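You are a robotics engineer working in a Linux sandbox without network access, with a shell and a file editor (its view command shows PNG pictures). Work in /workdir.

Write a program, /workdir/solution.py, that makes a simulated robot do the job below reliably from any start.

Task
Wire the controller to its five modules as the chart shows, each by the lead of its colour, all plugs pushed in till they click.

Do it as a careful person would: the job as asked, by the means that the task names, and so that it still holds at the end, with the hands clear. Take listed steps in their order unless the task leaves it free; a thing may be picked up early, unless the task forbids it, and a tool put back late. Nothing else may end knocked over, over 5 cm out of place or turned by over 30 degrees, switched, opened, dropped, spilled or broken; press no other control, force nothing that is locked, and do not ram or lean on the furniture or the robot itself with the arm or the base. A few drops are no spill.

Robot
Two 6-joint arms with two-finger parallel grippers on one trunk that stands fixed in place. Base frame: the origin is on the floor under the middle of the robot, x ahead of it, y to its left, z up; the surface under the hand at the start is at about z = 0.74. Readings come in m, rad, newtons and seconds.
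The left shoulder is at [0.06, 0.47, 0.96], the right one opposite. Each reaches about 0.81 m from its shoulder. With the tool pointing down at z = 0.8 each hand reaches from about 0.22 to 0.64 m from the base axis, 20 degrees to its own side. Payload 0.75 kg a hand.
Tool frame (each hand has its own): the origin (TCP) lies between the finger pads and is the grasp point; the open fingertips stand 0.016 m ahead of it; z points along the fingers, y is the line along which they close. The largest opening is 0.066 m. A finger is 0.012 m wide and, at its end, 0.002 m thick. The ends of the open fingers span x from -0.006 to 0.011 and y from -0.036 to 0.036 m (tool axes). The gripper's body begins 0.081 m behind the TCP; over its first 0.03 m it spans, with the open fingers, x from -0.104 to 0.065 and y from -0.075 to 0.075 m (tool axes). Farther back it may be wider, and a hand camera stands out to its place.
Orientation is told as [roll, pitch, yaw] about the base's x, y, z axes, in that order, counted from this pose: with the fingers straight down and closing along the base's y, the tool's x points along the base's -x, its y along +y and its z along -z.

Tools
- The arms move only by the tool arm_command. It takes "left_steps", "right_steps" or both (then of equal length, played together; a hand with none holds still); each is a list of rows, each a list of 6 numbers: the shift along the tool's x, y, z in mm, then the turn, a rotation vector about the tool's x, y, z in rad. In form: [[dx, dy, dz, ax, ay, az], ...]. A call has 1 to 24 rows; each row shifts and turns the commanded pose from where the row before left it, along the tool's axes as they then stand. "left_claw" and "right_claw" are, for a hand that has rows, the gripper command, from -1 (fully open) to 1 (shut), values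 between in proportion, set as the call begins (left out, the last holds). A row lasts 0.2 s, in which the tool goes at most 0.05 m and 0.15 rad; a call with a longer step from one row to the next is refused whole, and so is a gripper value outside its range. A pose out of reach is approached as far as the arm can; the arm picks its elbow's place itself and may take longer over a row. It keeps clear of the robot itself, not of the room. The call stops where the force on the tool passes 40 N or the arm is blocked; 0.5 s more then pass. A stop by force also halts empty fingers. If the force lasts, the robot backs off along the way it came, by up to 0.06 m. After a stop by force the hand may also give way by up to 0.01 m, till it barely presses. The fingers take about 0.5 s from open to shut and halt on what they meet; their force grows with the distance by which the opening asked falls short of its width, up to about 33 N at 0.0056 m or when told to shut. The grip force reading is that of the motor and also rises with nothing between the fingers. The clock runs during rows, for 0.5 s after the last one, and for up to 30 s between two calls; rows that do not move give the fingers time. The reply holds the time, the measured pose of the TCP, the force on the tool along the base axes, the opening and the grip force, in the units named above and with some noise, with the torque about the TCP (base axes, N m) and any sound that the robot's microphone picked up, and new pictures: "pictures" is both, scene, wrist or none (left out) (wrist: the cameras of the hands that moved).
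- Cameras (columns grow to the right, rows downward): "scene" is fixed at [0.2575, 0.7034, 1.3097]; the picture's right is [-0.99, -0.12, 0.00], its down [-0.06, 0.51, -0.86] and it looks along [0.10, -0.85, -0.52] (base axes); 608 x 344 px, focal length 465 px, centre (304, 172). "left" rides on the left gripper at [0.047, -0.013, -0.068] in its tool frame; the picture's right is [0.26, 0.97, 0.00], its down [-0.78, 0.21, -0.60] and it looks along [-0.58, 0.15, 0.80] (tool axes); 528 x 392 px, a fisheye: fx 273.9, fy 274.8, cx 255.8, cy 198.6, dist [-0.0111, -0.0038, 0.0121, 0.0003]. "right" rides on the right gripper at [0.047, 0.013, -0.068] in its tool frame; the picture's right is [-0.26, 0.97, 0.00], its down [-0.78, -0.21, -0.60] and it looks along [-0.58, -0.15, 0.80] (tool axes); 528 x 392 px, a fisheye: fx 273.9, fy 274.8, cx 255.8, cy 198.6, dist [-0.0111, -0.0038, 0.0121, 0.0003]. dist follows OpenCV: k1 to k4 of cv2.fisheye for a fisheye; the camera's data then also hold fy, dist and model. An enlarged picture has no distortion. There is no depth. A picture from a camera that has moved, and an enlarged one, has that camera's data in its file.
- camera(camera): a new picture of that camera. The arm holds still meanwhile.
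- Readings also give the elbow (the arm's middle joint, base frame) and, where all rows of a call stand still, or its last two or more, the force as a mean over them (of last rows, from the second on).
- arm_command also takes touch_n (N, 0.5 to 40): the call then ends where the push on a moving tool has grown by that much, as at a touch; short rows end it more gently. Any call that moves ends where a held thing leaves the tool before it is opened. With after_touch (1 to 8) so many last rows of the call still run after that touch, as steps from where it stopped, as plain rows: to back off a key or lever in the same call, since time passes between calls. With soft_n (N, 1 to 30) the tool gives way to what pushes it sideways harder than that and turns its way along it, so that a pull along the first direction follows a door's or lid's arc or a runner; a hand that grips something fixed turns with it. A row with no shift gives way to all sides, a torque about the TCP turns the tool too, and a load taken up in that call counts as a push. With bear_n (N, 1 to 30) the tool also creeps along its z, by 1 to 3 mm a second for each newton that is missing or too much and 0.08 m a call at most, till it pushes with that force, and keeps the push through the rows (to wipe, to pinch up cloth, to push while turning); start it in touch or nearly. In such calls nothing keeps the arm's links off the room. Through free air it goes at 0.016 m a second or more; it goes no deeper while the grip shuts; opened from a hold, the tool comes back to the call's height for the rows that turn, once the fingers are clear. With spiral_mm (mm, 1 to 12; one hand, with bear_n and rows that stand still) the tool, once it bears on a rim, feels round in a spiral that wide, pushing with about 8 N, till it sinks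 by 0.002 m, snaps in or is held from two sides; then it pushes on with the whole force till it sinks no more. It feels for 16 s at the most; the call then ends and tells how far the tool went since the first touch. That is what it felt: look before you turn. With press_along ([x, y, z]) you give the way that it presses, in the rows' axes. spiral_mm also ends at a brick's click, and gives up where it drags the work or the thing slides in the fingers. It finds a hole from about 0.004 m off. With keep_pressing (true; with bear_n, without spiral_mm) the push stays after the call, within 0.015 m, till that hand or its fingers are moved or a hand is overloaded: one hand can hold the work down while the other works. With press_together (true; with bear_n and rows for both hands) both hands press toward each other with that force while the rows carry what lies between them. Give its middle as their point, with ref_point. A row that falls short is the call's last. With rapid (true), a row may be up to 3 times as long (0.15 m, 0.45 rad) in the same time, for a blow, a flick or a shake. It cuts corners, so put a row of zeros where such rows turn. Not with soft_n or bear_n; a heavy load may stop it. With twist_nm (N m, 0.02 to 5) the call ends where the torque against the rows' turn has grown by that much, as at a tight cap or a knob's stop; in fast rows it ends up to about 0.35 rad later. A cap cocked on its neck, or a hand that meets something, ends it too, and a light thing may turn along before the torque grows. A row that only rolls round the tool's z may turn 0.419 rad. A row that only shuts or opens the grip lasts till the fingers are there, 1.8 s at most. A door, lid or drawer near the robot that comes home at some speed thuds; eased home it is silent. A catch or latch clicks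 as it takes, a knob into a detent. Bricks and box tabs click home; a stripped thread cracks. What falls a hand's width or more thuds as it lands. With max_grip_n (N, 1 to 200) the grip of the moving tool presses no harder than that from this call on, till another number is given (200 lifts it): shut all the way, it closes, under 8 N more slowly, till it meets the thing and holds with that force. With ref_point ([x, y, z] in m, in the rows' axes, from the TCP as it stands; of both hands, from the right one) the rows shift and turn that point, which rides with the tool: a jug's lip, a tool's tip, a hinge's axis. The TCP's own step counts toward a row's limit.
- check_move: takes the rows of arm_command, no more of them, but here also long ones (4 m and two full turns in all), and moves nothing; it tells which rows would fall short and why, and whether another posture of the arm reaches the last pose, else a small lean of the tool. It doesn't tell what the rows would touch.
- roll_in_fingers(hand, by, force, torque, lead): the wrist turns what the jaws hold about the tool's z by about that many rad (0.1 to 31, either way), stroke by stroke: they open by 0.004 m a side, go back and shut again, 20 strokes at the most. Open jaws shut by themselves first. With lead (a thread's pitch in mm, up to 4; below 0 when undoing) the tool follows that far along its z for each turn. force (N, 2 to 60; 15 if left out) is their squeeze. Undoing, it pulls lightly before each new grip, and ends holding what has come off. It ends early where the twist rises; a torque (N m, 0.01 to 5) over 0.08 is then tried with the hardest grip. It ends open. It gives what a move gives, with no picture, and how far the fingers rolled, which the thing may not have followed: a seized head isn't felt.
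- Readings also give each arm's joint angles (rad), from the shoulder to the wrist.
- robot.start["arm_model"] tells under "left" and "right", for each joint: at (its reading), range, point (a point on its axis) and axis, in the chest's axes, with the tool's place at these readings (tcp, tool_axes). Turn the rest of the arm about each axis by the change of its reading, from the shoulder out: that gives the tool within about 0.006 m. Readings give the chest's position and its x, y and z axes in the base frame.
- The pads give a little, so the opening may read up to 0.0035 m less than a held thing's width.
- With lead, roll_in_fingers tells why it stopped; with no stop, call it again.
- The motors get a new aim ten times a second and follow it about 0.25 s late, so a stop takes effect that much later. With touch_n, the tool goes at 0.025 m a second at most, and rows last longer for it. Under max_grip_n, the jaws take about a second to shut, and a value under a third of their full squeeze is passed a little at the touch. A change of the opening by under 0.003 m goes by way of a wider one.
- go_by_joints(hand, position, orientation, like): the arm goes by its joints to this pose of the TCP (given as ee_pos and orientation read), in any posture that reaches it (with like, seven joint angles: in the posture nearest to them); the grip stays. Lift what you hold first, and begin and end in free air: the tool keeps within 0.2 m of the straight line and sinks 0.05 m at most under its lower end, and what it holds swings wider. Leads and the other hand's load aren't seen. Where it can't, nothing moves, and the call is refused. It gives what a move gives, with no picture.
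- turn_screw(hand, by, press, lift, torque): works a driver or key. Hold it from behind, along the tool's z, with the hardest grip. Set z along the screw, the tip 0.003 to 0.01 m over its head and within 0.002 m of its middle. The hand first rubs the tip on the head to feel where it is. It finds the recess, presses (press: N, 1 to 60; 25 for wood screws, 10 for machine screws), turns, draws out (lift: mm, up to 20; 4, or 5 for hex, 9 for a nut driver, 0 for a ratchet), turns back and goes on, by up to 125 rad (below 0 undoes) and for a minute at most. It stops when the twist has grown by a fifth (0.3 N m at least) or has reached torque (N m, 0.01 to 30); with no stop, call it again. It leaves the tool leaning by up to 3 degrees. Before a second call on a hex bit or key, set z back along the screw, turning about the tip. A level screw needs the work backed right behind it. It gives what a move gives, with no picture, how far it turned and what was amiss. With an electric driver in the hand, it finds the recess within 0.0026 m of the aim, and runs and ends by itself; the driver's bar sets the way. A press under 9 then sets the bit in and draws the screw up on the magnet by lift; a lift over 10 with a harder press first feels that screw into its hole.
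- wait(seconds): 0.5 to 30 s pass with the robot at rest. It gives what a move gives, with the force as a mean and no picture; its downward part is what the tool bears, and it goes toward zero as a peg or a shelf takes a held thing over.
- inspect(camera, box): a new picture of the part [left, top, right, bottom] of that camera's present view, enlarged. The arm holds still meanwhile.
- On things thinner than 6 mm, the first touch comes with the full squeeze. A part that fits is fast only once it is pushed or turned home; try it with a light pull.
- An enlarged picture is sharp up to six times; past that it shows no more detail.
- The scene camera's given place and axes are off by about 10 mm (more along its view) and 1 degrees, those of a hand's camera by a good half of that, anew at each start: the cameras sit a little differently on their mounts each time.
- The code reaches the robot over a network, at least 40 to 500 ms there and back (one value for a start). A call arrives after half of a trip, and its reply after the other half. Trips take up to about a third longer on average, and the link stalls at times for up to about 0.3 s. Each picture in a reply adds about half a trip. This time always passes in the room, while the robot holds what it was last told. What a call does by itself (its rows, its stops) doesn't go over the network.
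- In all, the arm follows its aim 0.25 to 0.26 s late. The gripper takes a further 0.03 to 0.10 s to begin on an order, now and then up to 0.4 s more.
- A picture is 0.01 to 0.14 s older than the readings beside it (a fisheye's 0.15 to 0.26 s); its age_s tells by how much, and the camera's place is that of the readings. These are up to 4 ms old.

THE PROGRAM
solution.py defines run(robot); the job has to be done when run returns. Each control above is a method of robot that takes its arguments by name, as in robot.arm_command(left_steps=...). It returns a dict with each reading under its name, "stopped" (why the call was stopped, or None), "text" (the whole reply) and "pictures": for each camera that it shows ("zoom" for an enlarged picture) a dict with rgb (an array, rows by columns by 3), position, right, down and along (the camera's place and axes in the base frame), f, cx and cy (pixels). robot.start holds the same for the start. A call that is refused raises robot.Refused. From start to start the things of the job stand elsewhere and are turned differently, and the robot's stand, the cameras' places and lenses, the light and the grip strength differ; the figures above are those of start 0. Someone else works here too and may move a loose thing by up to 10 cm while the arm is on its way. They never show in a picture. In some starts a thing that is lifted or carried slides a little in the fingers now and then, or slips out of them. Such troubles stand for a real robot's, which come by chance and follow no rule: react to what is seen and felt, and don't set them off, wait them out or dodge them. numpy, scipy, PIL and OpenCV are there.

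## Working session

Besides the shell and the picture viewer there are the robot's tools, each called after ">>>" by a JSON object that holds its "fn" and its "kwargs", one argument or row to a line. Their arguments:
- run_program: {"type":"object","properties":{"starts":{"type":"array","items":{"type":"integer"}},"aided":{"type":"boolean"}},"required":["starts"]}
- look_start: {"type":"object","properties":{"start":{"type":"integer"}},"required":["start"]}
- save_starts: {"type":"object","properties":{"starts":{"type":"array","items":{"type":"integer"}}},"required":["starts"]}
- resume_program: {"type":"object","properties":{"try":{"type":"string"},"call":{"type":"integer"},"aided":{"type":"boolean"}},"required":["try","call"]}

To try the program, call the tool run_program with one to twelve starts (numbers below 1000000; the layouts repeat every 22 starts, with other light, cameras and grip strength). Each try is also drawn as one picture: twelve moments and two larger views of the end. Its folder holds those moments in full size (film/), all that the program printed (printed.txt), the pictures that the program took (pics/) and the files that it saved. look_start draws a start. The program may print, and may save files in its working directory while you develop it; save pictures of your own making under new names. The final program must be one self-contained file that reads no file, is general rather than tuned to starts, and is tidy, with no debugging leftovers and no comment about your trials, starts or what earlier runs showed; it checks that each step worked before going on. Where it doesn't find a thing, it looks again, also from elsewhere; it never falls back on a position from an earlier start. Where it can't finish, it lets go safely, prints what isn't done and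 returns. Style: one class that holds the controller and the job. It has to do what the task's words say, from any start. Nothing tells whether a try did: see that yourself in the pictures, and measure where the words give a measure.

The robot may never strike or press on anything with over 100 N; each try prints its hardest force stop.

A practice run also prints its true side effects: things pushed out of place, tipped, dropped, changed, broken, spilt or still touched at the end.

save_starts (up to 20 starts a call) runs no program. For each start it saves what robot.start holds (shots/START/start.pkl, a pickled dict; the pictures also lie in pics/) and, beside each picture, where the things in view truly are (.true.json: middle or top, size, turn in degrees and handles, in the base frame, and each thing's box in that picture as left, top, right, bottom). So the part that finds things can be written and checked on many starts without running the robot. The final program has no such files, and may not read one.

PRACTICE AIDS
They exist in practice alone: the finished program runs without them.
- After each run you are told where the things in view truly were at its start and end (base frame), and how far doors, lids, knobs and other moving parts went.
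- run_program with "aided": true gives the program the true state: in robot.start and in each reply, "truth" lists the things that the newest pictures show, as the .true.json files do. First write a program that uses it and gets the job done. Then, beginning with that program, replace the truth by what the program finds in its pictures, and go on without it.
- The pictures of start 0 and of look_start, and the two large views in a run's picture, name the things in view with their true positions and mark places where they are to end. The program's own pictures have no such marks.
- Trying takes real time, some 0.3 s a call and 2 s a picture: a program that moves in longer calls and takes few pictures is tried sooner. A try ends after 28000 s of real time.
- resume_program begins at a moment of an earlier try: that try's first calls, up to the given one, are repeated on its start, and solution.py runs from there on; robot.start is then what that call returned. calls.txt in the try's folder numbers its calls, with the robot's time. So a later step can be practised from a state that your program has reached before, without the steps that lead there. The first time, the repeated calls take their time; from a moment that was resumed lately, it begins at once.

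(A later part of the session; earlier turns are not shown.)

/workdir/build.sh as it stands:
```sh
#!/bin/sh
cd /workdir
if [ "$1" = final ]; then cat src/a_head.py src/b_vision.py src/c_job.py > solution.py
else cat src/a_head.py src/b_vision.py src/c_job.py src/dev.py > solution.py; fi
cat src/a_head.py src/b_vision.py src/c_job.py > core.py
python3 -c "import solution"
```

```bash
cd /workdir; sed -n 420,600p src/c_job.py; cat src/dev.py
```

```text
        """Where the other end of a plug's lead is, as a list of one place or none."""
        return ([socket_place(name) for name in CHART[plug.colour] if name in self.seated]
                + [other.frame[:3, 3] for other in self.loose if other.colour == plug.colour and other is not plug])[:1]

    def spots(self, colour, name, partner, cost):
        """Places to lay a plug, best first: cheap, roomy, near its partner and on the way to its socket."""
        points = SPOTS[:, None] + PLUG_LINE[:, :1] * SPOT_AXES[:, None]
        bare = (self.top_view["bench"] > 0.4) | (cv2.dilate(self.top_view[colour], np.ones((3, 3))) > 0.3)
        room = cv2.distanceTransform(bare.astype(np.uint8), cv2.DIST_L2, 3) * CELL
        cost += 0.1 * ramp(sample(room, (points[:, 1:-1, 1::-1] - CELLS[0, 0, 1::-1]) / CELL).min(1), 0.03, 0.002)
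        for other in self.loose:
            if other.colour != colour:
                distance = norm(points[:, :, None, :2] - apply(other.frame, PLUG_LINE)[:, :2], axis=-1).min((1, 2))
                cost += 0.3 * ramp(distance, 0.05, 0.016)
        for place in partner:
            distance = norm(SPOTS - place, axis=1)
            cost += 2 * np.maximum(distance - 0.3, 0) + 5 * np.maximum(0.07 - distance, 0)
        if name:
            taker = self.nearer_arm(SOCKETS[name] * MM)
            cost += 0.45 * abs(SPOTS[:, 1] - SOCKETS[name] * MM)
            cost += 10 * np.maximum(overreach(taker, SPOTS, SPOT_AXES, grip_frame(20)) + 0.02, 0)
        return (lying(*SPOTS[best, :2], SPOT_YAWS[best]) for best in np.argsort(cost)[:1500])

    def free_spot(self, colour, origin, arm, grip, name, partner):
        """Where to lay a plug that comes from the origin, so that its cable trails behind it."""
        trail = SPOTS - apply(origin, -0.17 * X)
        cost = (0.4 * norm(SPOTS - origin[:3, 3], axis=1) + 0.4 * np.maximum(0.17 - norm(trail, axis=1), 0)
                + 0.12 * (1 - (unit(trail) * SPOT_AXES).sum(1)) + 0.01 * abs(SPOT_YAWS)
                + 10 * np.maximum(overreach(arm, SPOTS, SPOT_AXES, grip), 0))
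        for spot in self.spots(colour, name, partner, cost):
            if self.can_hold(arm, spot, grip) and (not name or any(
                    way.direct for way in self.ways(spot, [name], TILTS[:2]))):
                return spot
        raise RuntimeError("there is no room for the plug")

    def landing(self, colour, arm, partner):
        """Where to let down the far plug of a hanging lead: toward the other arm, on the way to its socket."""
        x, y, _ = SPOTS.T
        cost = (10 * abs(SPOT_YAWS) + 0.6 * abs(x + 0.12) + 1.5 * np.maximum(-0.18 - x, 0)
                + 2 * np.maximum(abs(y + 0.03) - 0.24, 0) + 10 * np.maximum(across(arm, y) - 0.04, 0))
        for place in partner:
            cost += 2 * np.maximum(0.07 - arm.side * (place[1] - y), 0)
        for spot in self.spots(colour, CHART[colour][arm.side < 0], partner, cost):
            if aloft(arm, under_hand(arm, spot) + HANGING_HEIGHT * Z) is not None:
                return spot
        raise RuntimeError("there is no room for the lead")

    def ways(self, frame, sockets, tilts=TILTS):
        """Ways to grip a plug, each with the socket on that arm's side; only the direct ones, if there are any."""
        ways = [Record(arm=arm, grip=grip, socket=sockets[-1 if arm.side > 0 else 0]) for arm, grip in self.grips(frame, tilts)]
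        for way in ways:
            way.direct = 0.2 < way.grip[2, 0] < 0.5 and self.roll_for(way.arm, way.socket, way.grip) is not None
        return [way for way in ways if way.direct] or ways

    def next_colour(self):
        """The lead to work on: one that is begun, else the first of the order in which the fewest plugs get covered."""
        left = [colour for colour in CHART if self.open_sockets(colour)]
        covered = [(plug.colour, colour) for plug in self.loose for colour in left
                   if in_loop(colour, apply(plug.frame, PLUG_LINE))]

        def trouble(order):
            return ([(len(self.open_sockets(colour)), self.setbacks[colour] // 2, colour != self.colour) for colour in order],
                    sum(order.index(over) < order.index(under) for under, over in covered))

        return min(itertools.permutations(left), key=trouble)[0]

    def next_plug(self, colour):
        """The plug of this lead that is clearest and easiest to take; after a setback, the other one."""
        def ease(plug):
            ways = self.ways(plug.frame, self.open_sockets(colour))
            return 3 * plug.score + max((way.direct - abs(way.grip[2, 0] - 0.34) for way in ways), default=-2)

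        plugs = sorted((plug for plug in self.loose if plug.colour == colour), key=ease, reverse=True)
        if not plugs:
            self.in_doubt |= self.setbacks[colour] % 4 == 1
            raise RuntimeError(f"no {colour} plug was found")
        return plugs[self.setbacks[colour] % len(plugs)]

    def handle(self, plug, sockets):
        """Puts a plug into one of the sockets or, failing that, where the next attempt is easier."""
        colour, ways = plug.colour, self.ways(plug.frame, sockets)
        if not ways or self.setbacks[colour] % 4 == 2:
            self.pull_out(plug)
            self.setbacks[colour] += 1
            return
        way = ways[self.setbacks[colour] // len(sockets) % len(ways)]
        arm, goal = way.arm, at_socket(way.socket, 0)
        if len(sockets) == 1:
            if not way.direct:
                goal = self.free_spot(colour, plug.frame, arm, way.grip, way.socket, self.partner(plug))
            self.pick(arm, plug, way.grip)
        else:
            landing = self.landing(colour, arm, [goal[:3, 3]] if way.direct else [])
            if not way.direct:
                beside = lying(-0.13, landing[1, 3] + 0.09 * arm.side, 0)
                goal = self.free_spot(colour, beside, arm, way.grip, None, [landing[:3, 3]])
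            self.pick(arm, plug, way.grip)
            self.draw_clear(arm, plug, landing, goal)
        if way.direct:
            self.insert(arm, way.socket)
            self.setbacks[colour] = 0
        else:
            self.lay_down(arm, goal)

    def advance(self):
        """One step of the job."""
        if self.in_doubt:
            for plug, sockets in self.check_sockets():
                self.colour = plug.colour
                self.handle(plug, sockets)
                return
            self.in_doubt = False
            return
        self.survey()
        colour = self.colour = self.next_colour()
        if len(self.open_sockets(colour)) == 1 and self.setbacks[colour] > 3:
            # The loose end cannot be had: the lead is unplugged and lifted out afresh.
            self.seated -= set(CHART[colour])
            self.setbacks[colour], self.in_doubt = 0, True
        else:
            self.handle(self.next_plug(colour), self.open_sockets(colour))
            self.in_doubt |= len(self.seated) == len(SOCKETS)

    def put_back(self, arm):
        """Lays the held plug down in a free place."""
        if apply(self.tool(arm) @ arm.held, PIN_TIP)[0] > -8 * MM and self.tool(arm)[2, 3] > 0.025:
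            self.move(arm, shifted(self.tool(arm), -0.025 * X))
        level = levelled(self.tool(arm) @ arm.held)
        arm.held = inv(self.tool(arm)) @ level
        origin = shifted(level, min(-0.13 - level[0, 3], 0) * X)
        self.lay_down(arm, self.free_spot(arm.plug.colour, origin, arm, arm.held, None, self.partner(arm.plug)))

    def clear_hands(self):
        """Lays down what a hand still holds, and parks the hands; each step is tried whatever became of the last."""
        for arm in self.arms:
            steps = [self.put_back] if arm.plug and arm.opening > 0.009 else []
            for step in steps + ([] if arm.resting else [self.let_go, self.rest]):
                with contextlib.suppress(*self.troubles):
                    step(arm)

    def attempt(self, step):
        """Runs one step; if it fails, says why and clears the hands."""
        try:
            step()
        except self.troubles as reason:
            print(f"Setback: {reason}")
            self.setbacks[self.colour] += 1
            self.clear_hands()

    def ready(self):
        return all(arm.sightings for arm in self.arms)

    def prepare(self):
        for arm in self.arms:
            self.rest(arm)
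        for arm in self.arms:
            if not arm.sightings:
                self.calibrate(arm)

    def done(self):
        return len(self.seated) == len(SOCKETS) and not self.in_doubt

    def work(self):
        for _ in range(3):
            if not self.ready():
                self.attempt(self.prepare)
        for _ in range(MOST_STEPS):
            if self.ready() and not self.done():
                self.attempt(self.advance)
        self.clear_hands()
        missing = [f"{name} ({colour})" for colour in CHART for name in self.open_sockets(colour)]
        print("All ten plugs have clicked in." if self.done() else f"Not done: {', '.join(missing) or 'the last check'}.")


def run(robot):
    Wiring(robot).work()


# ================================================================ development wrapper
import pickle, time, traceback, os
np.set_printoptions(precision=1, suppress=True, linewidth=170)
LOG = None
LAST = Record(view=None, n=0, calls=0, t=0)
def say(*x):
    print(f'[{LAST.calls} {LAST.t:.0f}s v{LAST.n}]', *x, file=LOG, flush=True)
def brief(frame):
    return f'({frame[0,3]*1000:.0f},{frame[1,3]*1000:.0f},{frame[2,3]*1000:.0f} yaw {np.degrees(np.arctan2(frame[1,0],frame[0,0])):.0f})'
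_fit_plug, _fit_faces = fit_plug, fit_faces
def fit_plug(view, frame, colour, spread):
    f = _fit_plug(view, frame, colour, spread)
    view.notes.append(('plug', f.frame, f.hits, f.on_edge, view.camera.copy(), colour))
    return f
def fit_faces(view, camera, spread, reaches):
    f = _fit_faces(view, camera, spread, reaches)
    view.notes.append(('faces', f.camera, f.hits, f.on_edge, f.share, dict(f.holes)))
    return f
class Dev(Wiring):
    views = []
    def read(self, reply):
        if 'pictures' in reply and reply is not self.robot.start or reply is not self.robot.start: LAST.calls += 1
        LAST.reply = reply
        LAST.t = reply.get('time_s', LAST.t)
        if reply.get('heard'): say('HEARD', reply['heard'])
        if reply.get('stopped'): say('STOP', reply['stopped'][:110], [l for l in reply['text'].split('\n') if 'went' in l])
        if reply.get('truth'): self.truth = reply['truth']
        return super().read(reply)
    def look(self, arm, box=None):
        v = super().look(arm, box); v.notes = []; LAST.n += 1
        v.tag = f'{LAST.n} {arm.name[0]} {traceback.extract_stack()[-2].name}'; v.q = arm.q; v.mount = arm.mount; v.hand = arm.name; v.errors = arm.errors; v.call = LAST.calls
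        v.truth = getattr(self, 'truth', None)
        self.slim(); self.views.append(v)
        return v
    def slim(self):
        for k, v in enumerate(self.views[:-3]):
            if hasattr(v, 'rays'):
                d = dict(v.__dict__); d['rgb'] = v.rgb.astype(np.uint8)
                for key in ('rays', 'maps', 'hidden'): d.pop(key, None)
                self.views[k] = Record(**d)
    def move(self, arm, goal, tolerance=None, opening=None):
        c = LAST.calls
        super().move(arm, goal, tolerance, opening)
        left = gap(self.tool(arm), goal)
        if self.lifting: self.robot.camera(camera='scene'); LAST.calls += 1; say('   aloft', brief(goal), round(np.degrees(np.arccos(-goal[2, 2]))), left[:3] * 1000, LAST.reply[arm.name + '_contact_force'])
        if tolerance and norm(left[:3]) > tolerance: say('   move off', left[:3] * 1000, 'tries', LAST.calls - c)
    glides = []
    def glide(self, arm, goal, pace, least=0.0, opening=None, load=0.0):
        g = dict(hand=arm.name, q0=arm.q, aim0=arm.aim, pace=pace, least=least, load=load, call=LAST.calls, push=bool(self.pushing), held=arm.plug is not None,
                 target=inverse(arm, goal, arm.q, arm.errors)[0])
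        super().glide(arm, goal, pace, least, opening, load)
        g.update(q1=arm.q, aim1=arm.aim, F=LAST.reply[arm.name + '_contact_force']); self.glides.append(g)
    def learn(self, arm, fit):
        before = gap(self.tool(arm) @ arm.mount, fit.camera)
        ok = super().learn(arm, fit)
        if not ok or norm(before[:3]) > 0.005: say('   learn', arm.name, ok, fit.hits, round(fit.share, 2), before[:3] * 1000, np.degrees(before[3:]))
        return ok
    def survey(self):
        super().survey()
        say('SURVEY', ' '.join(f'{p.colour[0]}{brief(p.frame)}{p.score:.2f}' for p in sorted(self.loose, key=lambda p: p.colour)))
        self.views[-1].loose = self.loose
    def handle(self, plug, sockets):
        say('HANDLE', plug.colour, brief(plug.frame), len(sockets), 's', self.setbacks[plug.colour])
        super().handle(plug, sockets)
    def insert(self, arm, name):
        say('  INSERT', name.replace(' ', ''), None if (r := self.roll_for(arm, name, arm.held)) is None else round(np.degrees(r)))
        super().insert(arm, name)
    def pick(self, arm, plug, grip):
        say('  pick', arm.name, round(np.degrees(np.arcsin(grip[2, 0]))))
        return super().pick(arm, plug, grip)
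    def pull_out(self, plug):
        say('  PULL'); super().pull_out(plug)
    def approach(self, arm, frame, grip, height, *a):
        say('   approach', brief(frame), round(height * 1000), max([n[2] for n in self.views[-1].notes] or [0]))
        return super().approach(arm, frame, grip, height, *a)
    def set_fingers(self, arm, opening):
        super().set_fingers(arm, opening)
        if opening == 0: say('   closed', arm.opening)
    def look_at_grip(self, arm):
        try:
            v = super().look_at_grip(arm)
        except RuntimeError:
            say('   in hand failed', [int(n[2]) for n in self.views[-1].notes], arm.opening); raise
        h = v.held = arm.held; v.tag = v.tag.split(' look')[0] + ' ' + traceback.extract_stack()[-2].name
        if 'pick' in v.tag: say('   held', h[:3, 3] * 1000, 'tilt', round(np.degrees(np.arcsin(h[2, 0])), 1), [int(n[2]) for n in v.notes])
        return v
    def sight(self, arm):
        v = super().sight(arm); v.tag = v.tag[:-5] + traceback.extract_stack()[-2].name
        if 'survey' not in v.tag:
            f = max(v.notes, key=lambda n: n[2]); say('   sight', f[2], round(f[4], 2), gap(forward(arm, v.q, v.errors)[0] @ arm.mount, v.camera)[:3] * 1000)
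        return v
    def measure_socket(self, arm, name, correction):
        c = super().measure_socket(arm, name, correction); v = self.views[-1]; f = v.notes[-1]
        tip = apply(self.tool(arm) @ arm.held, PIN_TIP); true = apply(inv(correction if c is None else c), tip)
        say('   line', 'tip', (true - socket_place(name)) * 1000, 'corr', (true - tip) * 1000, 'NOHOLE' if c is None else f'hole {f[5].get(name)} {f[2]}',
            'held', v.held[:3, 3] * 1000, round(np.degrees(np.arcsin(v.held[2, 0]))), max(n[2] for n in v.notes[:6]))
        return c
    def push(self, arm, lined_up):
        self.pushing = arm.held, lined_up
        try: return super().push(arm, lined_up)
        finally: self.pushing = None
    pushing = None
    def command(self, arm, rows, opening=None):
        super().command(arm, rows, opening)
        if self.pushing:
            held, lined = self.pushing
            say('   push', (apply(self.tool(arm) @ held, PIN_TIP) - apply(lined @ held, PIN_TIP) - 0.004 * X) * 1000, np.degrees(gap(lined, self.tool(arm))[3:]), 'F', LAST.reply[arm.name + '_contact_force'])
    lifting = False
    def draw_clear(self, arm, plug, landing, goal):
        say('  LIFT', brief(landing)); self.lifting = FILM
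        try: super().draw_clear(arm, plug, landing, goal)
        finally: self.lifting = False
    def lay_down(self, arm, spot):
        say('  lay', brief(spot)); super().lay_down(arm, spot)
    def check_sockets(self):
        before = set(self.seated); r = super().check_sockets()
        say('CHECK lost', before - self.seated, 'strays', [(n, round(p.out * 1000, 1)) for p, n in r]); return r
    fails = 0
    def attempt(self, step):
        def logged():
            try: step()
            except self.troubles as reason:
                say('SETBACK', reason); self.fails += 1; raise
        super().attempt(logged)
    def advance(self):
        if self.fails >= MAX_FAILS or time.time() - self.began > MAX_REAL: raise KeyError('dev cap')
        super().advance()
MAX_FAILS, MAX_REAL, FILM = 8, 3000, False
def run(robot):
    global LOG, print
    _print = print; print = lambda *a, **k: None if a and str(a[0]).startswith('Setback') else _print(*a, **k)
    LOG = open('log.txt', 'w'); t = time.time(); job = Dev(robot); job.began = t
    try:
        job.work()
    except Exception:
        say(traceback.format_exc()); print(traceback.format_exc()[-300:] if 'dev cap' not in traceback.format_exc() else 'dev cap')
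    say('END', sorted(job.seated), dict(job.heard), f'{time.time()-t:.0f}s real, {time.process_time():.0f}s cpu')
    print('seated', len(job.seated), dict(job.heard), 'setbacks', job.fails, f'{time.time()-t:.0f}s')
    job.views += [None] * 3; job.slim()
    pickle.dump((job.views[:-3], job.arms), open('views.pkl', 'wb')); pickle.dump(job.glides, open('glides.pkl', 'wb'))
```

```bash
cd /workdir; cat src/b_vision.py; diff src_020/c_job.py src/c_job.py; diff src_020/a_head.py src/a_head.py
```

```text
# ---------------------------------------------------------------- pictures

def nominal_mount(name):
    side = 1 if name == "left" else -1
    along, right = unit(np.array([-0.577, 0.153 * side, 0.802])), np.array([0.256 * side, 0.967, 0])
    right = unit(right - along * (right @ along))
    return pose(np.c_[right, np.cross(along, right), along], [0.0476, -0.0127 * side, -0.0678])


def project(view, points):
    """Pixels of points in the camera's frame."""
    x, y, z = np.moveaxis(points, -1, 0)
    if view.dist is None:
        scale = 1 / np.maximum(z, 1e-3)
    else:
        radius = np.hypot(x, y) + 1e-9
        angle = np.arctan2(radius, z)
        scale = angle * np.polyval([*view.dist[::-1], 1], angle ** 2) / radius
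    return np.stack([view.cx + view.f * x * scale, view.cy + view.fy * y * scale], -1)


def pixel_rays(view):
    height, width = view.rgb.shape[:2]
    u, v = np.meshgrid((np.arange(width) - view.cx) / view.f, (np.arange(height) - view.cy) / view.fy)
    if view.dist is None:
        return unit(np.dstack([u, v, np.ones_like(u)]))
    radius, angles = np.hypot(u, v) + 1e-9, np.linspace(0, 1.5, 200)
    angle = np.interp(radius, angles * np.polyval([*view.dist[::-1], 1], angles ** 2), angles)
    return np.dstack([u / radius * np.sin(angle), v / radius * np.sin(angle), np.cos(angle)])


def sample(image, pixels):
    flat = pixels.reshape(-1, 2).astype(np.float32)
    padded = np.vstack([flat, np.zeros((-len(flat) % 1024, 2), np.float32)]).reshape(-1, 1024, 2)
    values = cv2.remap(image, padded, None, cv2.INTER_LINEAR, borderMode=cv2.BORDER_REPLICATE)
    return values.reshape(-1, *image.shape[2:])[:len(flat)].reshape(*pixels.shape[:-1], *image.shape[2:])


def visible(view, pixels, margin=2):
    size = np.array(view.rgb.shape[1::-1]) - 1
    return np.all((pixels > margin) & (pixels < size - margin), -1) & (sample(view.hidden, pixels) == 0)


def read_map(view, name, points, unseen):
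    """The share of one colour class where points of the bench frame appear."""
    pixels = project(view, apply(inv(view.camera), points))
    return np.where(visible(view, pixels), sample(view.maps[name], pixels), unseen)


def edge_line(start, end, count, outward):
    """Edge samples (given in mm): each a point, a second one along the edge and a third one outward."""
    start, end = np.array(start, float), np.array(end, float)
    points = start + np.outer((np.arange(count) + 0.5) / count, end - start)
    return np.stack([points, points + 0.2 * unit(end - start), points + 0.2 * unit(np.array(outward))], 1) * MM


def find_edges(view, samples, colours, reach):
    """Looks across each sample for the nearest strong drop of its colour: found, visible, where, normal."""
    pixels = project(view, samples)
    centre, along = pixels[:, 0], unit(pixels[:, 1] - pixels[:, 0])
    normal = np.c_[along[:, 1], -along[:, 0]]
    normal *= np.sign(((pixels[:, 2] - centre) * normal).sum(1))[:, None]
    offsets, blur = np.arange(-reach - 1, reach + 2.0), max(1.0, reach / 8)
    strip = sample(cv2.GaussianBlur(view.rgb, (0, 0), blur), centre[:, None] + offsets[:, None] * normal[:, None])
    value = (strip * colours[:, None]).sum(2)
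    drop = (value[:, :-2] - value[:, 2:]) / (strip.mean((1, 2))[:, None] + 20) * blur
    peak = (drop[:, 1:-1] >= drop[:, :-2]) & (drop[:, 1:-1] >= drop[:, 2:])
    best = np.argmax(peak * drop[:, 1:-1] * np.exp(-(offsets[2:-2] / reach) ** 2), 1)
    before, top, after = (drop[np.arange(len(best)), best + k] for k in range(3))
    offset = offsets[best + 2] + 0.5 * (before - after) / np.minimum(before - 2 * top + after, -1e-6)
    seen = visible(view, centre, reach / 2 + 2) & (samples[:, 0, 2] > 0)
    return seen & (top >= np.maximum(before, after)) & (top > 0.03), seen, centre + normal * offset[:, None], normal


def fit_edges(models, spread, reaches, sigma=1.0):
    """Fits six pose numbers, zero at first and of the given spread, to edges in pictures.

    Each model is (view, function from the numbers to edge samples in the camera's frame, edge colours).
    """
    x = np.zeros(6)
    for reach in reaches:
        edges = [find_edges(view, outline(x), colours, max(3, int(reach))) for view, outline, colours in models]
        found, seen, where, normal = (np.concatenate(part) for part in zip(*edges))

        def misses(y):
            pixels = np.concatenate([project(view, outline(y)[:, 0]) for view, outline, _ in models])
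            return np.where(found, ((pixels - where) * normal).sum(1), 1e3)

        miss, step = misses(x), np.zeros(6)
        jacobian = np.stack([(misses(x + d) - miss) / 0.01 for d in np.diag(spread * 0.01)], 1)
        for scale in np.geomspace(max(reach, sigma), max(sigma, reach / 5), 6):
            weighted = jacobian.T / (2 * scale * (1 + ((miss + jacobian @ step) / scale) ** 2)) ** 2
            information = weighted @ jacobian + np.eye(6)
            step = -np.linalg.solve(information, weighted @ miss + x / spread)
        x = x + step * spread
    on_edge = abs(miss + jacobian @ step) < 1.5 * sigma
    return Record(x=x, covariance=inv(information) * np.outer(spread, spread), on_edge=on_edge,
                  hits=on_edge.sum(), share=on_edge.sum() / max(1, seen.sum()))


# ---------------------------------------------------------------- the fingers

def finger_lines(opening, side):
    """A finger's tip edge, front edge and outer rear edge in the tool's frame (mm)."""
    w = opening / 2 / MM
    lines = [((3.5, w - 0.08, 16.09), (-2.15, w - 0.17, 15.91), 8, (0, 0, 1)),
             ((-2.15, w - 0.17, 15.91), (-13.06, w + 2.88, -14), 14, (-1, 0, 0)),
             ((7.4, w + 2.2, 16), (13.57, w + 14.99, -14), 14, (1, 0.3, 0.5))]
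    flip = np.array([1, side, 1])
    return [(start * flip, end * flip, count, outward * flip) for start, end, count, outward in lines]


def fit_mount(views, mount):
    """Where the camera sits on the hand, from the fingers' outlines."""
    def model(view):
        edges = np.concatenate([edge_line(*line) for side in (-1, 1) for line in finger_lines(view.opening, side)])
        return view, lambda x: apply(inv(nudged(mount, x)), edges), np.tile(-GREY, (len(edges), 1))

    fit = fit_edges([model(view) for view in views], np.repeat([4 * MM, 0.007], 3), (40, 30, 20, 12, 6, 4))
    fit.mount = nudged(mount, fit.x)
    return fit


def finger_mask(view, mount):
    """The pixels that show a finger or lie outside the lens's circle."""
    hidden = view.rays[..., 2] < np.cos(1.07)
    flat = view.rays[..., :2] / np.maximum(view.rays[..., 2:], 0.1)
    for side in (-1, 1):
        _, front, rear = finger_lines(view.opening, side)
        inner = rear[0] - side * 2 * Y, rear[1] - side * 11.7 * Y
        corners = apply(inv(mount), np.array([front[:2], rear[:2], inner]) * MM)
        tips, roots = np.moveaxis(corners[..., :2] / corners[..., 2:], 1, 0)
        sides = ConvexHull(np.vstack([tips, tips + 12 * (roots - tips)])).equations
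        hidden |= np.all(flat @ sides[:, :2].T + sides[:, 2] < 0.007, -1)
    return hidden.astype(np.uint8)


# ---------------------------------------------------------------- the modules

def is_port(name):
    return name.startswith(("IN", "OUT"))


def face_edges():
    """Edge samples of the holes, the controller's panels and the feet, their colours, and the holes' names."""
    parts, angles = [], (np.arange(12) + 0.5) * np.pi / 6
    radial = np.c_[0 * angles, np.cos(angles), np.sin(angles)]
    for name, y in SOCKETS.items():
        rim = socket_place(name) / MM + 3.2 * radial
        parts.append((np.stack([rim, rim + 0.2 * np.cross(X, radial), rim + 0.2 * radial], 1) * MM, -GREY, name))
        if is_port(name):
            for side, z in ((-1, 21.9), (1, 78.1)):
                parts.append((edge_line((0, y + side * 18.5, 21.9), (0, y + side * 18.5, 78.1), 7, side * Y), GREY, ""))
                parts.append((edge_line((0, y - 18.5, z), (0, y + 18.5, z), 6, side * Z), GREY, ""))
            parts.append((edge_line((0, y - 20, -0.2), (0, y + 20, -0.2), 5, -Z), -GREY, ""))
        else:
            parts.append((edge_line((0, y - 22, 1.4), (0, y + 22, 1.4), 8, -Z), (1, 0, -0.4), ""))
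    samples, colours, names = zip(*parts)
    counts = [len(part) for part in samples]
    return np.concatenate(samples), np.repeat(colours, counts, 0), np.repeat(names, counts)


def fit_faces(view, camera, spread, reaches):
    """The camera's pose in the bench frame, from the edges on the modules' faces."""
    samples, colours, names = face_edges()
    model = view, lambda x: apply(inv(swung(camera, x)), samples), colours
    fit = fit_edges([model], np.repeat(spread, 3), np.array(reaches) * view.f / 274)
    fit.camera, fit.holes = swung(camera, fit.x), Counter(names[fit.on_edge])
    return fit


def find_hole(view, name):
    """How far from its expected place on the face a socket's hole appears; None if it is not seen."""
    steps = np.arange(-17, 17.1, 0.5) * MM
    spots = steps[None, :, None] * Y + steps[:, None, None] * Z
    pixels = project(view, apply(inv(view.camera), socket_place(name) + spots))
    seen = visible(view, pixels).astype(np.float32)
    light = np.log(sample(cv2.GaussianBlur(view.rgb, (0, 0), 1.5), pixels).mean(2) + 6)
    radius, parts = norm(spots[22:-22, 22:-22], axis=2) / MM, []
    for area in (radius < 2.7, (radius > 3.8) & (radius < 5.5)):
        share, total, square = (cv2.filter2D(seen * light ** k, -1, area / area.sum()) for k in range(3))
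        mean = total / (share + 1e-3)
        parts.append((share, mean, np.sqrt(np.maximum(square / (share + 1e-3) - mean ** 2, 0))))
    (inner, dark, spotted), (outer, bright, uneven) = parts
    score = (bright - dark - spotted - uneven) * ramp(np.minimum(inner, outer), 0.3, 0.6) * (norm(spots, axis=2) < 11 * MM)
    return spots[np.unravel_index(np.argmax(score), score.shape)] if score.max() > 0.35 else None


def tones(rgb):
    """Brightness, warmth and greenness; light and colour cast only add to them."""
    red, green, blue = np.moveaxis(np.log(rgb + 6.0), -1, 0)
    return np.stack([(red + green + blue) / 3, red - blue, green - (red + blue) / 2], -1)


def search_faces(view, span):
    """Finds the row of modules by its colours, up to span to either side of where it is expected."""
    y, z = (grid.ravel() for grid in np.meshgrid(np.arange(-298, 243, 6.0), np.arange(-18, 76, 6.0)))
    paint = np.where(z[:, None] < 2, (90, 120, 150), (35, 40, 50))
    for name, middle in SOCKETS.items():
        if is_port(name):
            paint[(abs(y - middle) < 20.1) & (z > 22)] = (100, 150, 115) if name[0] == "I" else (160, 130, 100)
        else:
            paint[(abs(y - middle) < 28) & (z > 2)] = (140, 143, 145)
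    points, stress = np.c_[0 * y, y, z] * MM, (0.4, 1, 2)
    image = (tones(cv2.GaussianBlur(view.rgb, (0, 0), view.f / 140)) * stress).astype(np.float32)
    slides, guesses = np.arange(-span, span, 0.006), []
    for pitch, roll in itertools.product(np.radians(np.arange(-8, 8.1, 1.6)), np.radians(np.arange(-7.5, 7.6, 3))):
        camera = swung(view.camera, np.array([0, 0, 0, roll, pitch, 0]))
        seen = apply(inv(camera), points - slides[:, None, None] * Y)
        pixels = project(view, seen)
        weight = (visible(view, pixels) / (norm(seen, axis=-1) + 0.1) ** 2 + 1e-9)[..., None]
        a, b = ((v - (v * weight).sum(1, keepdims=True) / weight.sum(1, keepdims=True)) * np.sqrt(weight)
                for v in (sample(image, pixels), tones(paint) * stress))
        match = (a * b).sum((1, 2)) / (norm(a, axis=(1, 2)) * norm(b, axis=(1, 2)) + 1e-9)
        match *= np.minimum(1, (weight > 1e-6).sum((1, 2)) / 250)
        guesses += [(score, slide, camera) for score, slide in zip(match, slides)]
    fits = []
    while guesses and len(fits) < 4:
        _, slide, camera = max(guesses, key=lambda guess: guess[0])
        guesses = [guess for guess in guesses if abs(guess[1] - slide) > 0.013]
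        fit = Record(camera=shifted(camera, slide * Y))
        for reaches in ((12, 12, 10, 8, 6), (10, 8, 6, 4), (6, 4, 3)):
            fit = fit_faces(view, fit.camera, (12 * MM, 0.05), reaches)
        fits.append(fit)
    return max(fits, key=lambda fit: fit.hits * fit.share ** 2)


# ---------------------------------------------------------------- the leads

def classify(view):
    """Gives the view a map for the bare bench and for each lead's colour, judged against the bench."""
    rgb = cv2.GaussianBlur(view.rgb, (0, 0), max(0.7, view.f / 400))
    light, warm, green = np.moveaxis(tones(rgb), -1, 0)
    rays, eye = view.rays @ view.camera[:3, :3].T, view.camera[:3, 3]
    x, y, _ = np.moveaxis(eye + rays * eye[2] / np.maximum(-rays[..., 2:], 1e-3), -1, 0)
    shown = view.hidden == 0
    on_bench = shown & (abs(x + 0.163) < 0.158) & (abs(y + 0.04) < 0.32)
    if on_bench.sum() < 500:
        on_bench = shown
    bare = on_bench & (abs(warm - np.percentile(warm[on_bench], 25)) < 0.1)
    warm, green = warm - np.median(warm[bare]), green - np.median(green[bare])
    dull = ramp(abs(green), 0.2, 0.1)
    bench = ramp(abs(warm), 0.2, 0.1) * dull
    weight, size = cv2.erode(bench * on_bench, np.ones((3, 3))) + 1e-6 * on_bench, (int(view.f / 9) | 1,) * 2
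    total, count = (cv2.blur(cv2.blur(v, size), size) for v in (light * weight, weight))
    light = light - total / (count + 1e-12)
    grey = ramp(warm, 0.08, 0.2) * ramp(warm, 0.8, 0.6) * dull
    maps = {"green": ramp(green, 0.15, 0.35) * ramp(warm, 0.7, 0.5),
            "yellow": ramp(warm, 0.6, 1.0) * ramp(green, 0, 0.15),
            "red": ramp(warm, 0.5, 0.8) * ramp(green, -0.1, -0.25),
            "white": grey * ramp(light, 0, 0.25),
            "black": np.maximum(grey * ramp(light, -0.05, -0.35), dull * ramp(warm, 0.7, 0.5) * ramp(light, -0.6, -0.9)),
            "bench": bench}
    view.maps = {name: image.astype(np.float32) for name, image in maps.items()}
    view.bench = np.median(rgb[bare], 0)


def plug_likeness(view, colour, centres, axes):
    """How well plugs with these centres and axes match the colour maps, 1 at best."""
    facing = view.camera[:3, 3] - centres
    facing = unit(facing - axes * (facing * axes).sum(-1, keepdims=True))
    frames = np.stack([axes, np.cross(axes, facing), facing], -2)

    def share(lengths, widths, radius=0, name=colour, unseen=0.3):
        spots = [(s, t, np.sqrt(max(radius ** 2 - t * t, 0))) for s in lengths for t in widths]
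        values = read_map(view, name, centres[:, None] + np.array(spots) * MM @ frames, unseen)
        return values.reshape(-1, len(lengths), len(widths))

    body = share((-13, -9, -4, 0, 4), (-5, 0, 5), 7.5, unseen=0.1).mean((1, 2))
    cone = share((-18, -21, -24, -27), (0,), 2).mean((1, 2))
    cable = share((-31, -35, -39), (-3, 0, 3)).max(2).mean(1)
    collar = 1 - (share((9, 12), (-3, 0, 3), 7, "bench") + 0.5 * share((9, 12), (-3, 0, 3), 7)).mean((1, 2))
    beside = share((-12, -8, -4, 0, 4), (-10.5, 10.5)).mean((1, 2))
    neck = share((-21, -24, -27), (-7, 7)).mean((1, 2))
    ahead = share((29, 33, 37), (-2, 2)).mean((1, 2))
    return (3 * body + cone + cable + collar - 1.5 * beside - neck - ahead) / 6


def find_plugs(view, colour):
    """The plugs of one colour that lie on the bench in this view, scored by their colours and their outline."""
    points, eye = CELLS + PLUG_RADIUS * Z, view.camera[:3, 3]
    near = norm(points - eye, axis=-1) < 2 * eye[2]
    blobs = cv2.GaussianBlur(read_map(view, colour, points, 0) * near, (0, 0), 4.5 * MM / CELL)
    blobs *= cv2.GaussianBlur(read_map(view, "bench", points, 0.5), (0, 0), 20 * MM / CELL) > 0.2
    steps = np.arange(-4.5, 4.6, 1.5) * MM
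    dx, dy, yaw = (grid.ravel() for grid in np.meshgrid(steps, steps, np.radians(np.arange(-180, 180, 10))))
    axes, guesses = np.c_[np.cos(yaw), np.sin(yaw), 0 * yaw], []
    while blobs.max() > 0.5 and len(guesses) < 24:
        peak = points[np.unravel_index(np.argmax(blobs), blobs.shape)]
        blobs[norm(points - peak, axis=-1) < 13 * MM] = 0
        centres = peak + np.c_[dx, dy, 0 * dx] + 5 * MM * axes
        scores = plug_likeness(view, colour, centres, axes)
        best = np.argmax(scores)
        guesses.append((scores[best], lying(*centres[best, :2], yaw[best])))
    plugs = []
    for likeness, frame in guesses:
        if likeness > 0.55:
            fit = fit_plug(view, frame, colour, ON_BENCH)
            plugs.append(Record(colour=colour, frame=levelled(fit.frame), score=(likeness + fit.hits / 50) / 2))
    return distinct([plug for plug in plugs if plug.score > 0.5 and plug.frame[0, 3] < -0.006])


def distinct(plugs):
    """The plugs from best to worst, less those that overlap a better one."""
    kept, body = [], np.outer([-20, -10, 0, 10], X * MM)
    for plug in sorted(plugs, key=lambda plug: -plug.score):
        if all(norm(apply(plug.frame, body)[:, None] - apply(other.frame, body), axis=-1).min() > 10 * MM
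               for other in kept):
            kept.append(plug)
    return kept


def plug_outline(plug):
    """Edge samples of a plug posed in the camera's frame, and their kinds: body, band, nose."""
    centre, axis = plug[:3, 3], plug[:3, 0]
    facing = axis * (centre @ axis) - centre
    distance, facing = max(norm(facing) / MM, 8), unit(facing)

    def spots(s, radius, angle):
        ring = np.outer(np.cos(angle), facing) + np.outer(np.sin(angle), np.cross(axis, facing))
        return centre + (np.outer(s, axis) + np.reshape(radius, (-1, 1)) * ring) * MM

    parts = []
    for side, (ends, radii, count) in itertools.product((-1, 1), (((-12, 5), (7.3, 7.3), 9), ((-18, -24), (4, 3.1), 4))):
        s, radius = np.linspace(*ends, count), np.linspace(*radii, count)
        angle, slope = side * np.arccos(radius / distance), np.diff(radii) / np.diff(ends)
        parts.append((spots(s, radius, angle), spots(s + 0.2, radius + 0.2 * slope, angle),
                      spots(s, radius + 0.2, angle), [0] * count))
    flanks = np.outer([-1, 1], np.linspace(0, 0.45, 4)) + [[-0.45], [0.45]]
    for s, radius, angle, kind in ((6.1, 7.1, np.linspace(-1.1, 1.1, 11), 1), (14.5, 6.8, flanks.ravel(), 2),
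                                   (-14.8, 6.9, np.pi + (flanks + [[-0.5], [0.5]]).ravel(), 0)):
        parts.append((spots(s, radius, angle), spots(s, radius, angle + 0.02),
                      spots(s + 0.2 * np.sign(s), radius, angle), [kind] * len(angle)))
    *points, kinds = (np.concatenate(part) for part in zip(*parts))
    return np.stack(points, 1), kinds


def fit_plug(view, frame, colour, spread):
    """Refines a plug's pose by its outline."""
    paint, seen = np.array(PAINT[colour], float), inv(view.camera) @ frame
    body = unit(paint if colour == "black" else paint - paint.mean())
    colours = np.array([body, unit(GREY) if colour == "white" else body, unit(X - Z)]) / view.balance
    model = view, lambda x: plug_outline(nudged(seen, x))[0], colours[plug_outline(seen)[1]]
    scale = view.f * MM / norm(seen[:3, 3])
    fit = fit_edges([model], np.array(spread), scale * np.array([6, 4.5, 3.5, 2.5, 1.5, 1]), max(1, 0.3 * scale))
    fit.frame = nudged(frame, fit.x)
    return fit


def cable_over(view, frame):
    """The share of a plug's body that shows another colour than most of it."""
    s, angle = (grid.reshape(-1, 1) for grid in np.meshgrid(np.arange(-13, 4.1), np.linspace(-0.9, 0.9, 13)))
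    centre, axis = (inv(view.camera) @ frame)[:3, [3, 0]].T
    facing = unit(axis * (centre @ axis) - centre)
    pixels = project(view, centre + (s * axis + 7.3 * (np.cos(angle) * facing + np.sin(angle) * np.cross(axis, facing))) * MM)
    rgb = sample(cv2.GaussianBlur(view.rgb, (0, 0), 2), pixels)[visible(view, pixels)] + 4
    usual = np.median(rgb, 0)
    return np.mean((norm(unit(rgb) - unit(usual), axis=1) > 0.3) | (abs(np.log(rgb.sum(1) / usual.sum())) > 1.3))
6a7
>     yaw_share = 0.5
377c378
<         """Enters the hole and presses harder step by step while the plug goes in; tells whether it clicked."""
---
>         """Feeds the plug in by small steps, holding its line and pressing harder where it lags; tells whether it clicked."""
381,392c382,387
<         for _ in range(3):
<             self.glide(arm, shifted(lined_up, 8 * MM * X), SLOW / 2)
<             entry = apply(self.tool(arm), tip) - apply(lined_up, tip)
<             if norm(entry[1:]) < 1 * MM:
<                 break
<         for depth, force in ((9, 4), (11, 10), (11, 16), (11, 22)):
<             load = np.clip(force * yielding * [0.5, 1, 1, 1, 1, 1], -0.1, 0.1)
<             load[0] = np.clip(load[0], -0.06, 0.06)
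<             self.glide(arm, shifted(lined_up, (4 + depth) * MM * X), 2 * SLOW, load=load)
<             way = apply(self.tool(arm), tip) - apply(lined_up, tip)
<             on_the_face = force >= 10 and way[0] - entry[0] < 3 * MM
<             if self.heard["snap"] > snaps or on_the_face or norm(way[1:]) > 4.5 * MM:
---
>         self.glide(arm, shifted(lined_up, 8 * MM * X), SLOW / 2)
>         entry = way = apply(self.tool(arm), tip) - apply(lined_up, tip)
>         force, steer = 3, np.zeros(3)
>         for _ in range(12):
>             inside = way[0] - entry[0] > 3 * MM
>             if self.heard["snap"] > snaps or force > (28 if inside else 10) or norm(way[1:]) > 5 * MM:
393a389,393
>             steer = np.clip(steer - 0.6 * way * [0, 1, 1], -3 * MM, 3 * MM)
>             load = np.clip(force * yielding * [self.yaw_share if inside else 0.5, 1, 1, 1, 1, 1], -0.12, 0.12)
>             self.glide(arm, shifted(lined_up, (way[0] + 4 * MM) * X + steer), SLOW, load=load)
>             before, way = way, apply(self.tool(arm), tip) - apply(lined_up, tip)
>             force += 3 * (way[0] - before[0] < 2.5 * MM) + 2 * inside
547,548c547,550
<         plug = arm.plug
<         self.lay_down(arm, self.free_spot(plug.colour, plug.frame, arm, arm.held, None, self.partner(plug)))
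---
>         level = levelled(self.tool(arm) @ arm.held)
>         arm.held = inv(self.tool(arm)) @ level
>         origin = shifted(level, min(-0.13 - level[0, 3], 0) * X)
>         self.lay_down(arm, self.free_spot(arm.plug.colour, origin, arm, arm.held, None, self.partner(arm.plug)))
```

```bash
cd /workdir; ls; ls runs | tail -30; cat e4.py; cat mk4.py; cat ps4.py; cat fr.py
```

```text
build.sh
core.py
crop.py
data.py
e1.py
e2.py
e3.py
e4.py
fr.py
kin.py
lay.py
lg.sh
lib0.py
lib1.py
mk4.py
mont.py
pics
plot.py
ps.py
ps2.py
ps3.py
ps4.py
runs
scn.py
shots
show.py
solution.py
src
src_016
src_018
src_020
start0
sv.py
t1.py
t10.py
t11.py
t12.py
t13.py
t14.py
t15.py
t2.py
t20.py
t21.py
t22.py
t23.py
t24.py
t25.py
t26.py
t27.py
t28.py
t29.py
t3.py
t30.py
t31.py
t32.py
t4.py
t5.py
t6.py
t7.py
t8.py
t9.py
tmp
top.py
vis0.py
vis1.py
vis2.py
vis3.py
vis4.py
016_start18
016_start3
016_start4
016_start7
016_start9
017_start1
018_start0
018_start17
018_start3
018_start4
018_start6
018_start9
019_start2
019_start8
020_start22
020_start25
020_start26
020_start28
020_start39
020_start41
021_start1
021_start12
021_start13
021_start16
021_start19
021_start2
021_start3
021_start4
021_start7
021_start8

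# ---- experiments
import random
ROLE = @@ROLE@@
class Exp(Dev):
    forced = None
    def roll_for(self, arm, name, grip):
        return self.forced if self.forced is not None else super().roll_for(arm, name, grip)
    def grab(self, arm, colours, tilt):
        self.survey()
        for colour in colours:
            for plug in sorted((p for p in self.loose if p.colour == colour), key=lambda p: -p.score):
                if self.can_hold(arm, plug.frame, grip_frame(tilt)):
                    self.colour = colour; self.pick(arm, plug, grip_frame(tilt)); return plug
        raise KeyError('nothing to grab')
    def pushes(self, arm):
        rng = random.Random(int(abs(arm.errors[10]) * 1e4)); colours = ['red', 'green'] if arm.side > 0 else ['red', 'white', 'black']
        names = [n for n in SOCKETS if -0.075 < across(arm, SOCKETS[n] * MM) < 0.022]
        seat = None
        while time.time() - self.began < 1500:
            options = [(n, t, r) for n in names for t in (20, 28) for r in (0, 12, 24)
                       if self.can_hold(arm, at_socket(n, -PIN_LENGTH, -np.radians(r) * arm.side), grip_frame(t))]
            name, tilt, roll = rng.choice(options); self.yaw_share = rng.choice([0.5, 0.9])
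            say('TRIAL', name.replace(' ', ''), tilt, roll, self.yaw_share)
            try:
                if seat:
                    frame = at_socket(seat[0], -PIN_LENGTH, seat[1]); self.seated.clear(); seat = None
                    if not self.can_hold(arm, frame, grip_frame(tilt), 0.4): tilt = 28
                    plug = Record(colour=self.colour, frame=frame)
                    grip = grip_frame(tilt)
                    self.travel(arm, shifted(frame, HOVER * Z) @ inv(grip), opening=GRIP_OPENING)
                    self.move(arm, shifted(frame, 13 * MM * Z) @ inv(grip), 2 * MM)
                    fit = fit_plug(self.look(arm, GRIP_BOX), frame, plug.colour, ON_BENCH)
                    self.move(arm, shifted(frame, fit.frame[:3, 3] - frame[:3, 3]) @ inv(grip), 1.5 * MM)
                    self.set_fingers(arm, 0); arm.plug, arm.held = plug, grip
                    self.glide(arm, shifted(self.tool(arm), -0.04 * X), 2 * SLOW)
                    self.rise(arm); self.look_at_grip(arm)
                else:
                    plug = self.grab(arm, colours, tilt); colours = [plug.colour]
                    self.draw_clear(arm, plug, lying(-0.15, arm.errors[10] + 0.0, 0), at_socket(name, 0))
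                self.forced = -np.radians(roll) * arm.side
                self.insert(arm, name); seat = name, self.forced
            except RuntimeError as e:
                say('SETBACK', e); self.forced = None; self.clear_hands()
            self.forced = None
    def landings(self, arm):
        rng = random.Random(1); plug = self.grab(arm, ['green', 'yellow'] if arm.side > 0 else ['black', 'white'], 20)
        V = dict(A=DESCENT,
                 B=((0, 0, .51), (0, 0, .40), (.08, 0, .36), (.16, 0, .30), (.21, .1, .23), (.2, .5, .17), (.1, .85, .13)),
                 C=((0, 0, .51), (0, 0, .41), (.10, 0, .37), (.2, 0, .29), (.26, .1, .2), (.18, .7, .14)))
        n = 0; y0 = -arm.errors[10]
        while time.time() - self.began < 1500:
            key = 'BCBCA'[n % 5]; n += 1
            ly = arm.side * rng.choice([-0.04, -0.02, 0.0, 0.05, 0.1]) - y0; lx = rng.choice([-0.125, -0.15, -0.19])
            aside = rng.choice([0.07, 0.12, 0.2]); over = under_hand(arm, lying(lx, ly, 0)); gy = np.clip(ly + arm.side * aside, -0.27, 0.215)
            here = self.tool(arm)[:3, 3]
            way = [np.array([-0.15, here[1] + arm.side * max(across(arm, here[1]) - 0.03, 0), h]) for h in (0.2, 0.36, 0.51)]
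            way += [over + [-b, p * arm.side * max(arm.side * (gy - over[1]), 0.12), h] for b, p, h in V[key]]
            tools = [aloft(arm, p) for p in way]
            if any(t is None for t in tools): say('SKIP', key, lx, round(ly + y0, 2), [t is None for t in tools]); continue
            try:
                for t in tools: self.move(arm, t)
                goal = pose(np.eye(3), [-0.035, gy, 0.04]) @ inv(grip_frame(20))
                if posture(arm, goal) is None: goal = shifted(goal, arm.side * 0.04 * Y)
                self.travel(arm, goal)
            except RuntimeError as e:
                say('SETBACK', key, e); continue
            r = self.robot.camera(camera='scene'); LAST.calls += 1
            P = [t for t in (r['truth']['things'] if isinstance(r['truth'], dict) else r['truth']) if t['name'].startswith(plug.colour + ' plug')]
            P = [(np.array(t['centre']) + [-0.523, -y0, -0.74], t['yaw']) for t in P]
            P = [(c, a) for c, a in P if norm(c - [-0.035, goal[1, 3], 0.04]) > 0.03]
            say('LAND', key, 'lx', lx, 'base', round(arm.side * (ly + y0), 2), 'aside', aside, 'tilt', round(np.degrees(np.arccos(-tools[4][2, 2]))),
                *[f'off {(c[0]-lx)*1000:.0f} {arm.side*(c[1]-ly)*1000:.0f} z {c[2]*1000:.0f} yaw {arm.side*((a+180)%180-90):.0f}' for c, a in P])
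    def work(self):
        self.prepare()
        kind, k = ROLE[min(ROLE, key=lambda p: norm(np.subtract(p, self.robot.start['left_ee_pos'])))]
        getattr(self, kind)(self.arms[k])
Dev = Exp
import pickle,subprocess,sys
roles=eval(sys.argv[1])
R={tuple(round(float(v),4) for v in pickle.load(open(f'shots/{s}/start.pkl','rb'))['left_ee_pos']):v for s,v in roles.items()}
subprocess.run('sh build.sh',shell=True)
open('solution.py','a').write(open('e4.py').read().replace('@@ROLE@@',repr(R)))
import re,glob,sys,numpy as np,collections
T=[]
for f in sorted(glob.glob(f'runs/{sys.argv[1]}_*/log.txt')):
    t=None
    for l in open(f):
        m=re.search(r'v(\d+)\] TRIAL (.*)',l)
        if m: t=dict(run=f[14:-8],v=m.group(1),cfg=m.group(2).split(),att=[],end='',ins=False,off=0);T.append(t);cur=None
        if not t: continue
        if 'INSERT' in l: t['ins']=True
        if ' line tip' in l: cur=None
        if 'move off' in l and t['ins']: t['off']+=1
        if ' push ' in l:
            if cur is None: cur=[];t['att'].append(cur)
            cur.append(np.array(re.search(r'push \[([^]]*)\]',l).group(1).split(),float))
        if 'HEARD snap' in l: t['end']='OK'
        if 'SETBACK' in l: t['end']+=' '+l.split('SETBACK')[1].strip()[:40]
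if __name__=='__main__':
  G=collections.defaultdict(list)
  for t in T:
    if t['ins']:
        for k in (('tilt',t['cfg'][1]),('roll',t['cfg'][2]),('yaw',t['cfg'][3]),('run',t['run'])): G[k].append(t)
  for k in sorted(G): g=G[k];print(k,len(g),'first',sum(t['end'].startswith('OK') and len(t['att'])==1 for t in g),'ok',sum(t['end'].startswith('OK') for t in g),'moveoff',sum(t['off'] for t in g))
  print(collections.Counter(t['end'] for t in T if not t['ins']))
  for t in T:
    if t['ins'] and not (t['end']=='OK' and len(t['att'])==1):
        print(t['run'],t['v'],*t['cfg'],t['end'],len(t['att']),' '.join('%.0f,%.0f,%.0f'%tuple(w) for w in (t['att'][0][:-1] if t['att'] else [])))
import pickle,glob,sys,numpy as np
from core import *
np.set_printoptions(precision=2,suppress=True,linewidth=170)
D=[]
for f in sorted(glob.glob('runs/021_*/glides.pkl')):
    arms={a.name:a for a in pickle.load(open(f.replace('glides','views'),'rb'))[1]}
    for g in pickle.load(open(f,'rb')):
        if g['pace']<=SLOW and not g['push']:
            a=arms[g['hand']];sag,band=friction(a,g['q1']);g['lead']=(g['aim1']-g['q1']-sag)/band;g['dq']=g['q1']-g['q0'];g['run']=f[14:-11];g['band']=band
            g['reach']=norm((forward(a,g['q1'])[0][:3,3]-a.points[0])[:2]);D.append(g)
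pickle.dump(D,open('tmp/gl.pkl','wb'))
for run in sorted({g['run'] for g in D}):
    G=[g for g in D if g['run']==run]
    if len(G)<50: continue
    out=[]
    for j in range(6):
        for s in (1,-1):
            v=[g['lead'][j] for g in G if g['dq'][j]*s>0.002]
            out.append(f'{np.median(v):5.2f}±{np.std(v):.2f}' if len(v)>3 else '    -    ')
        out.append('|')
    print(f'{run:>2}',len(G),*out)
```

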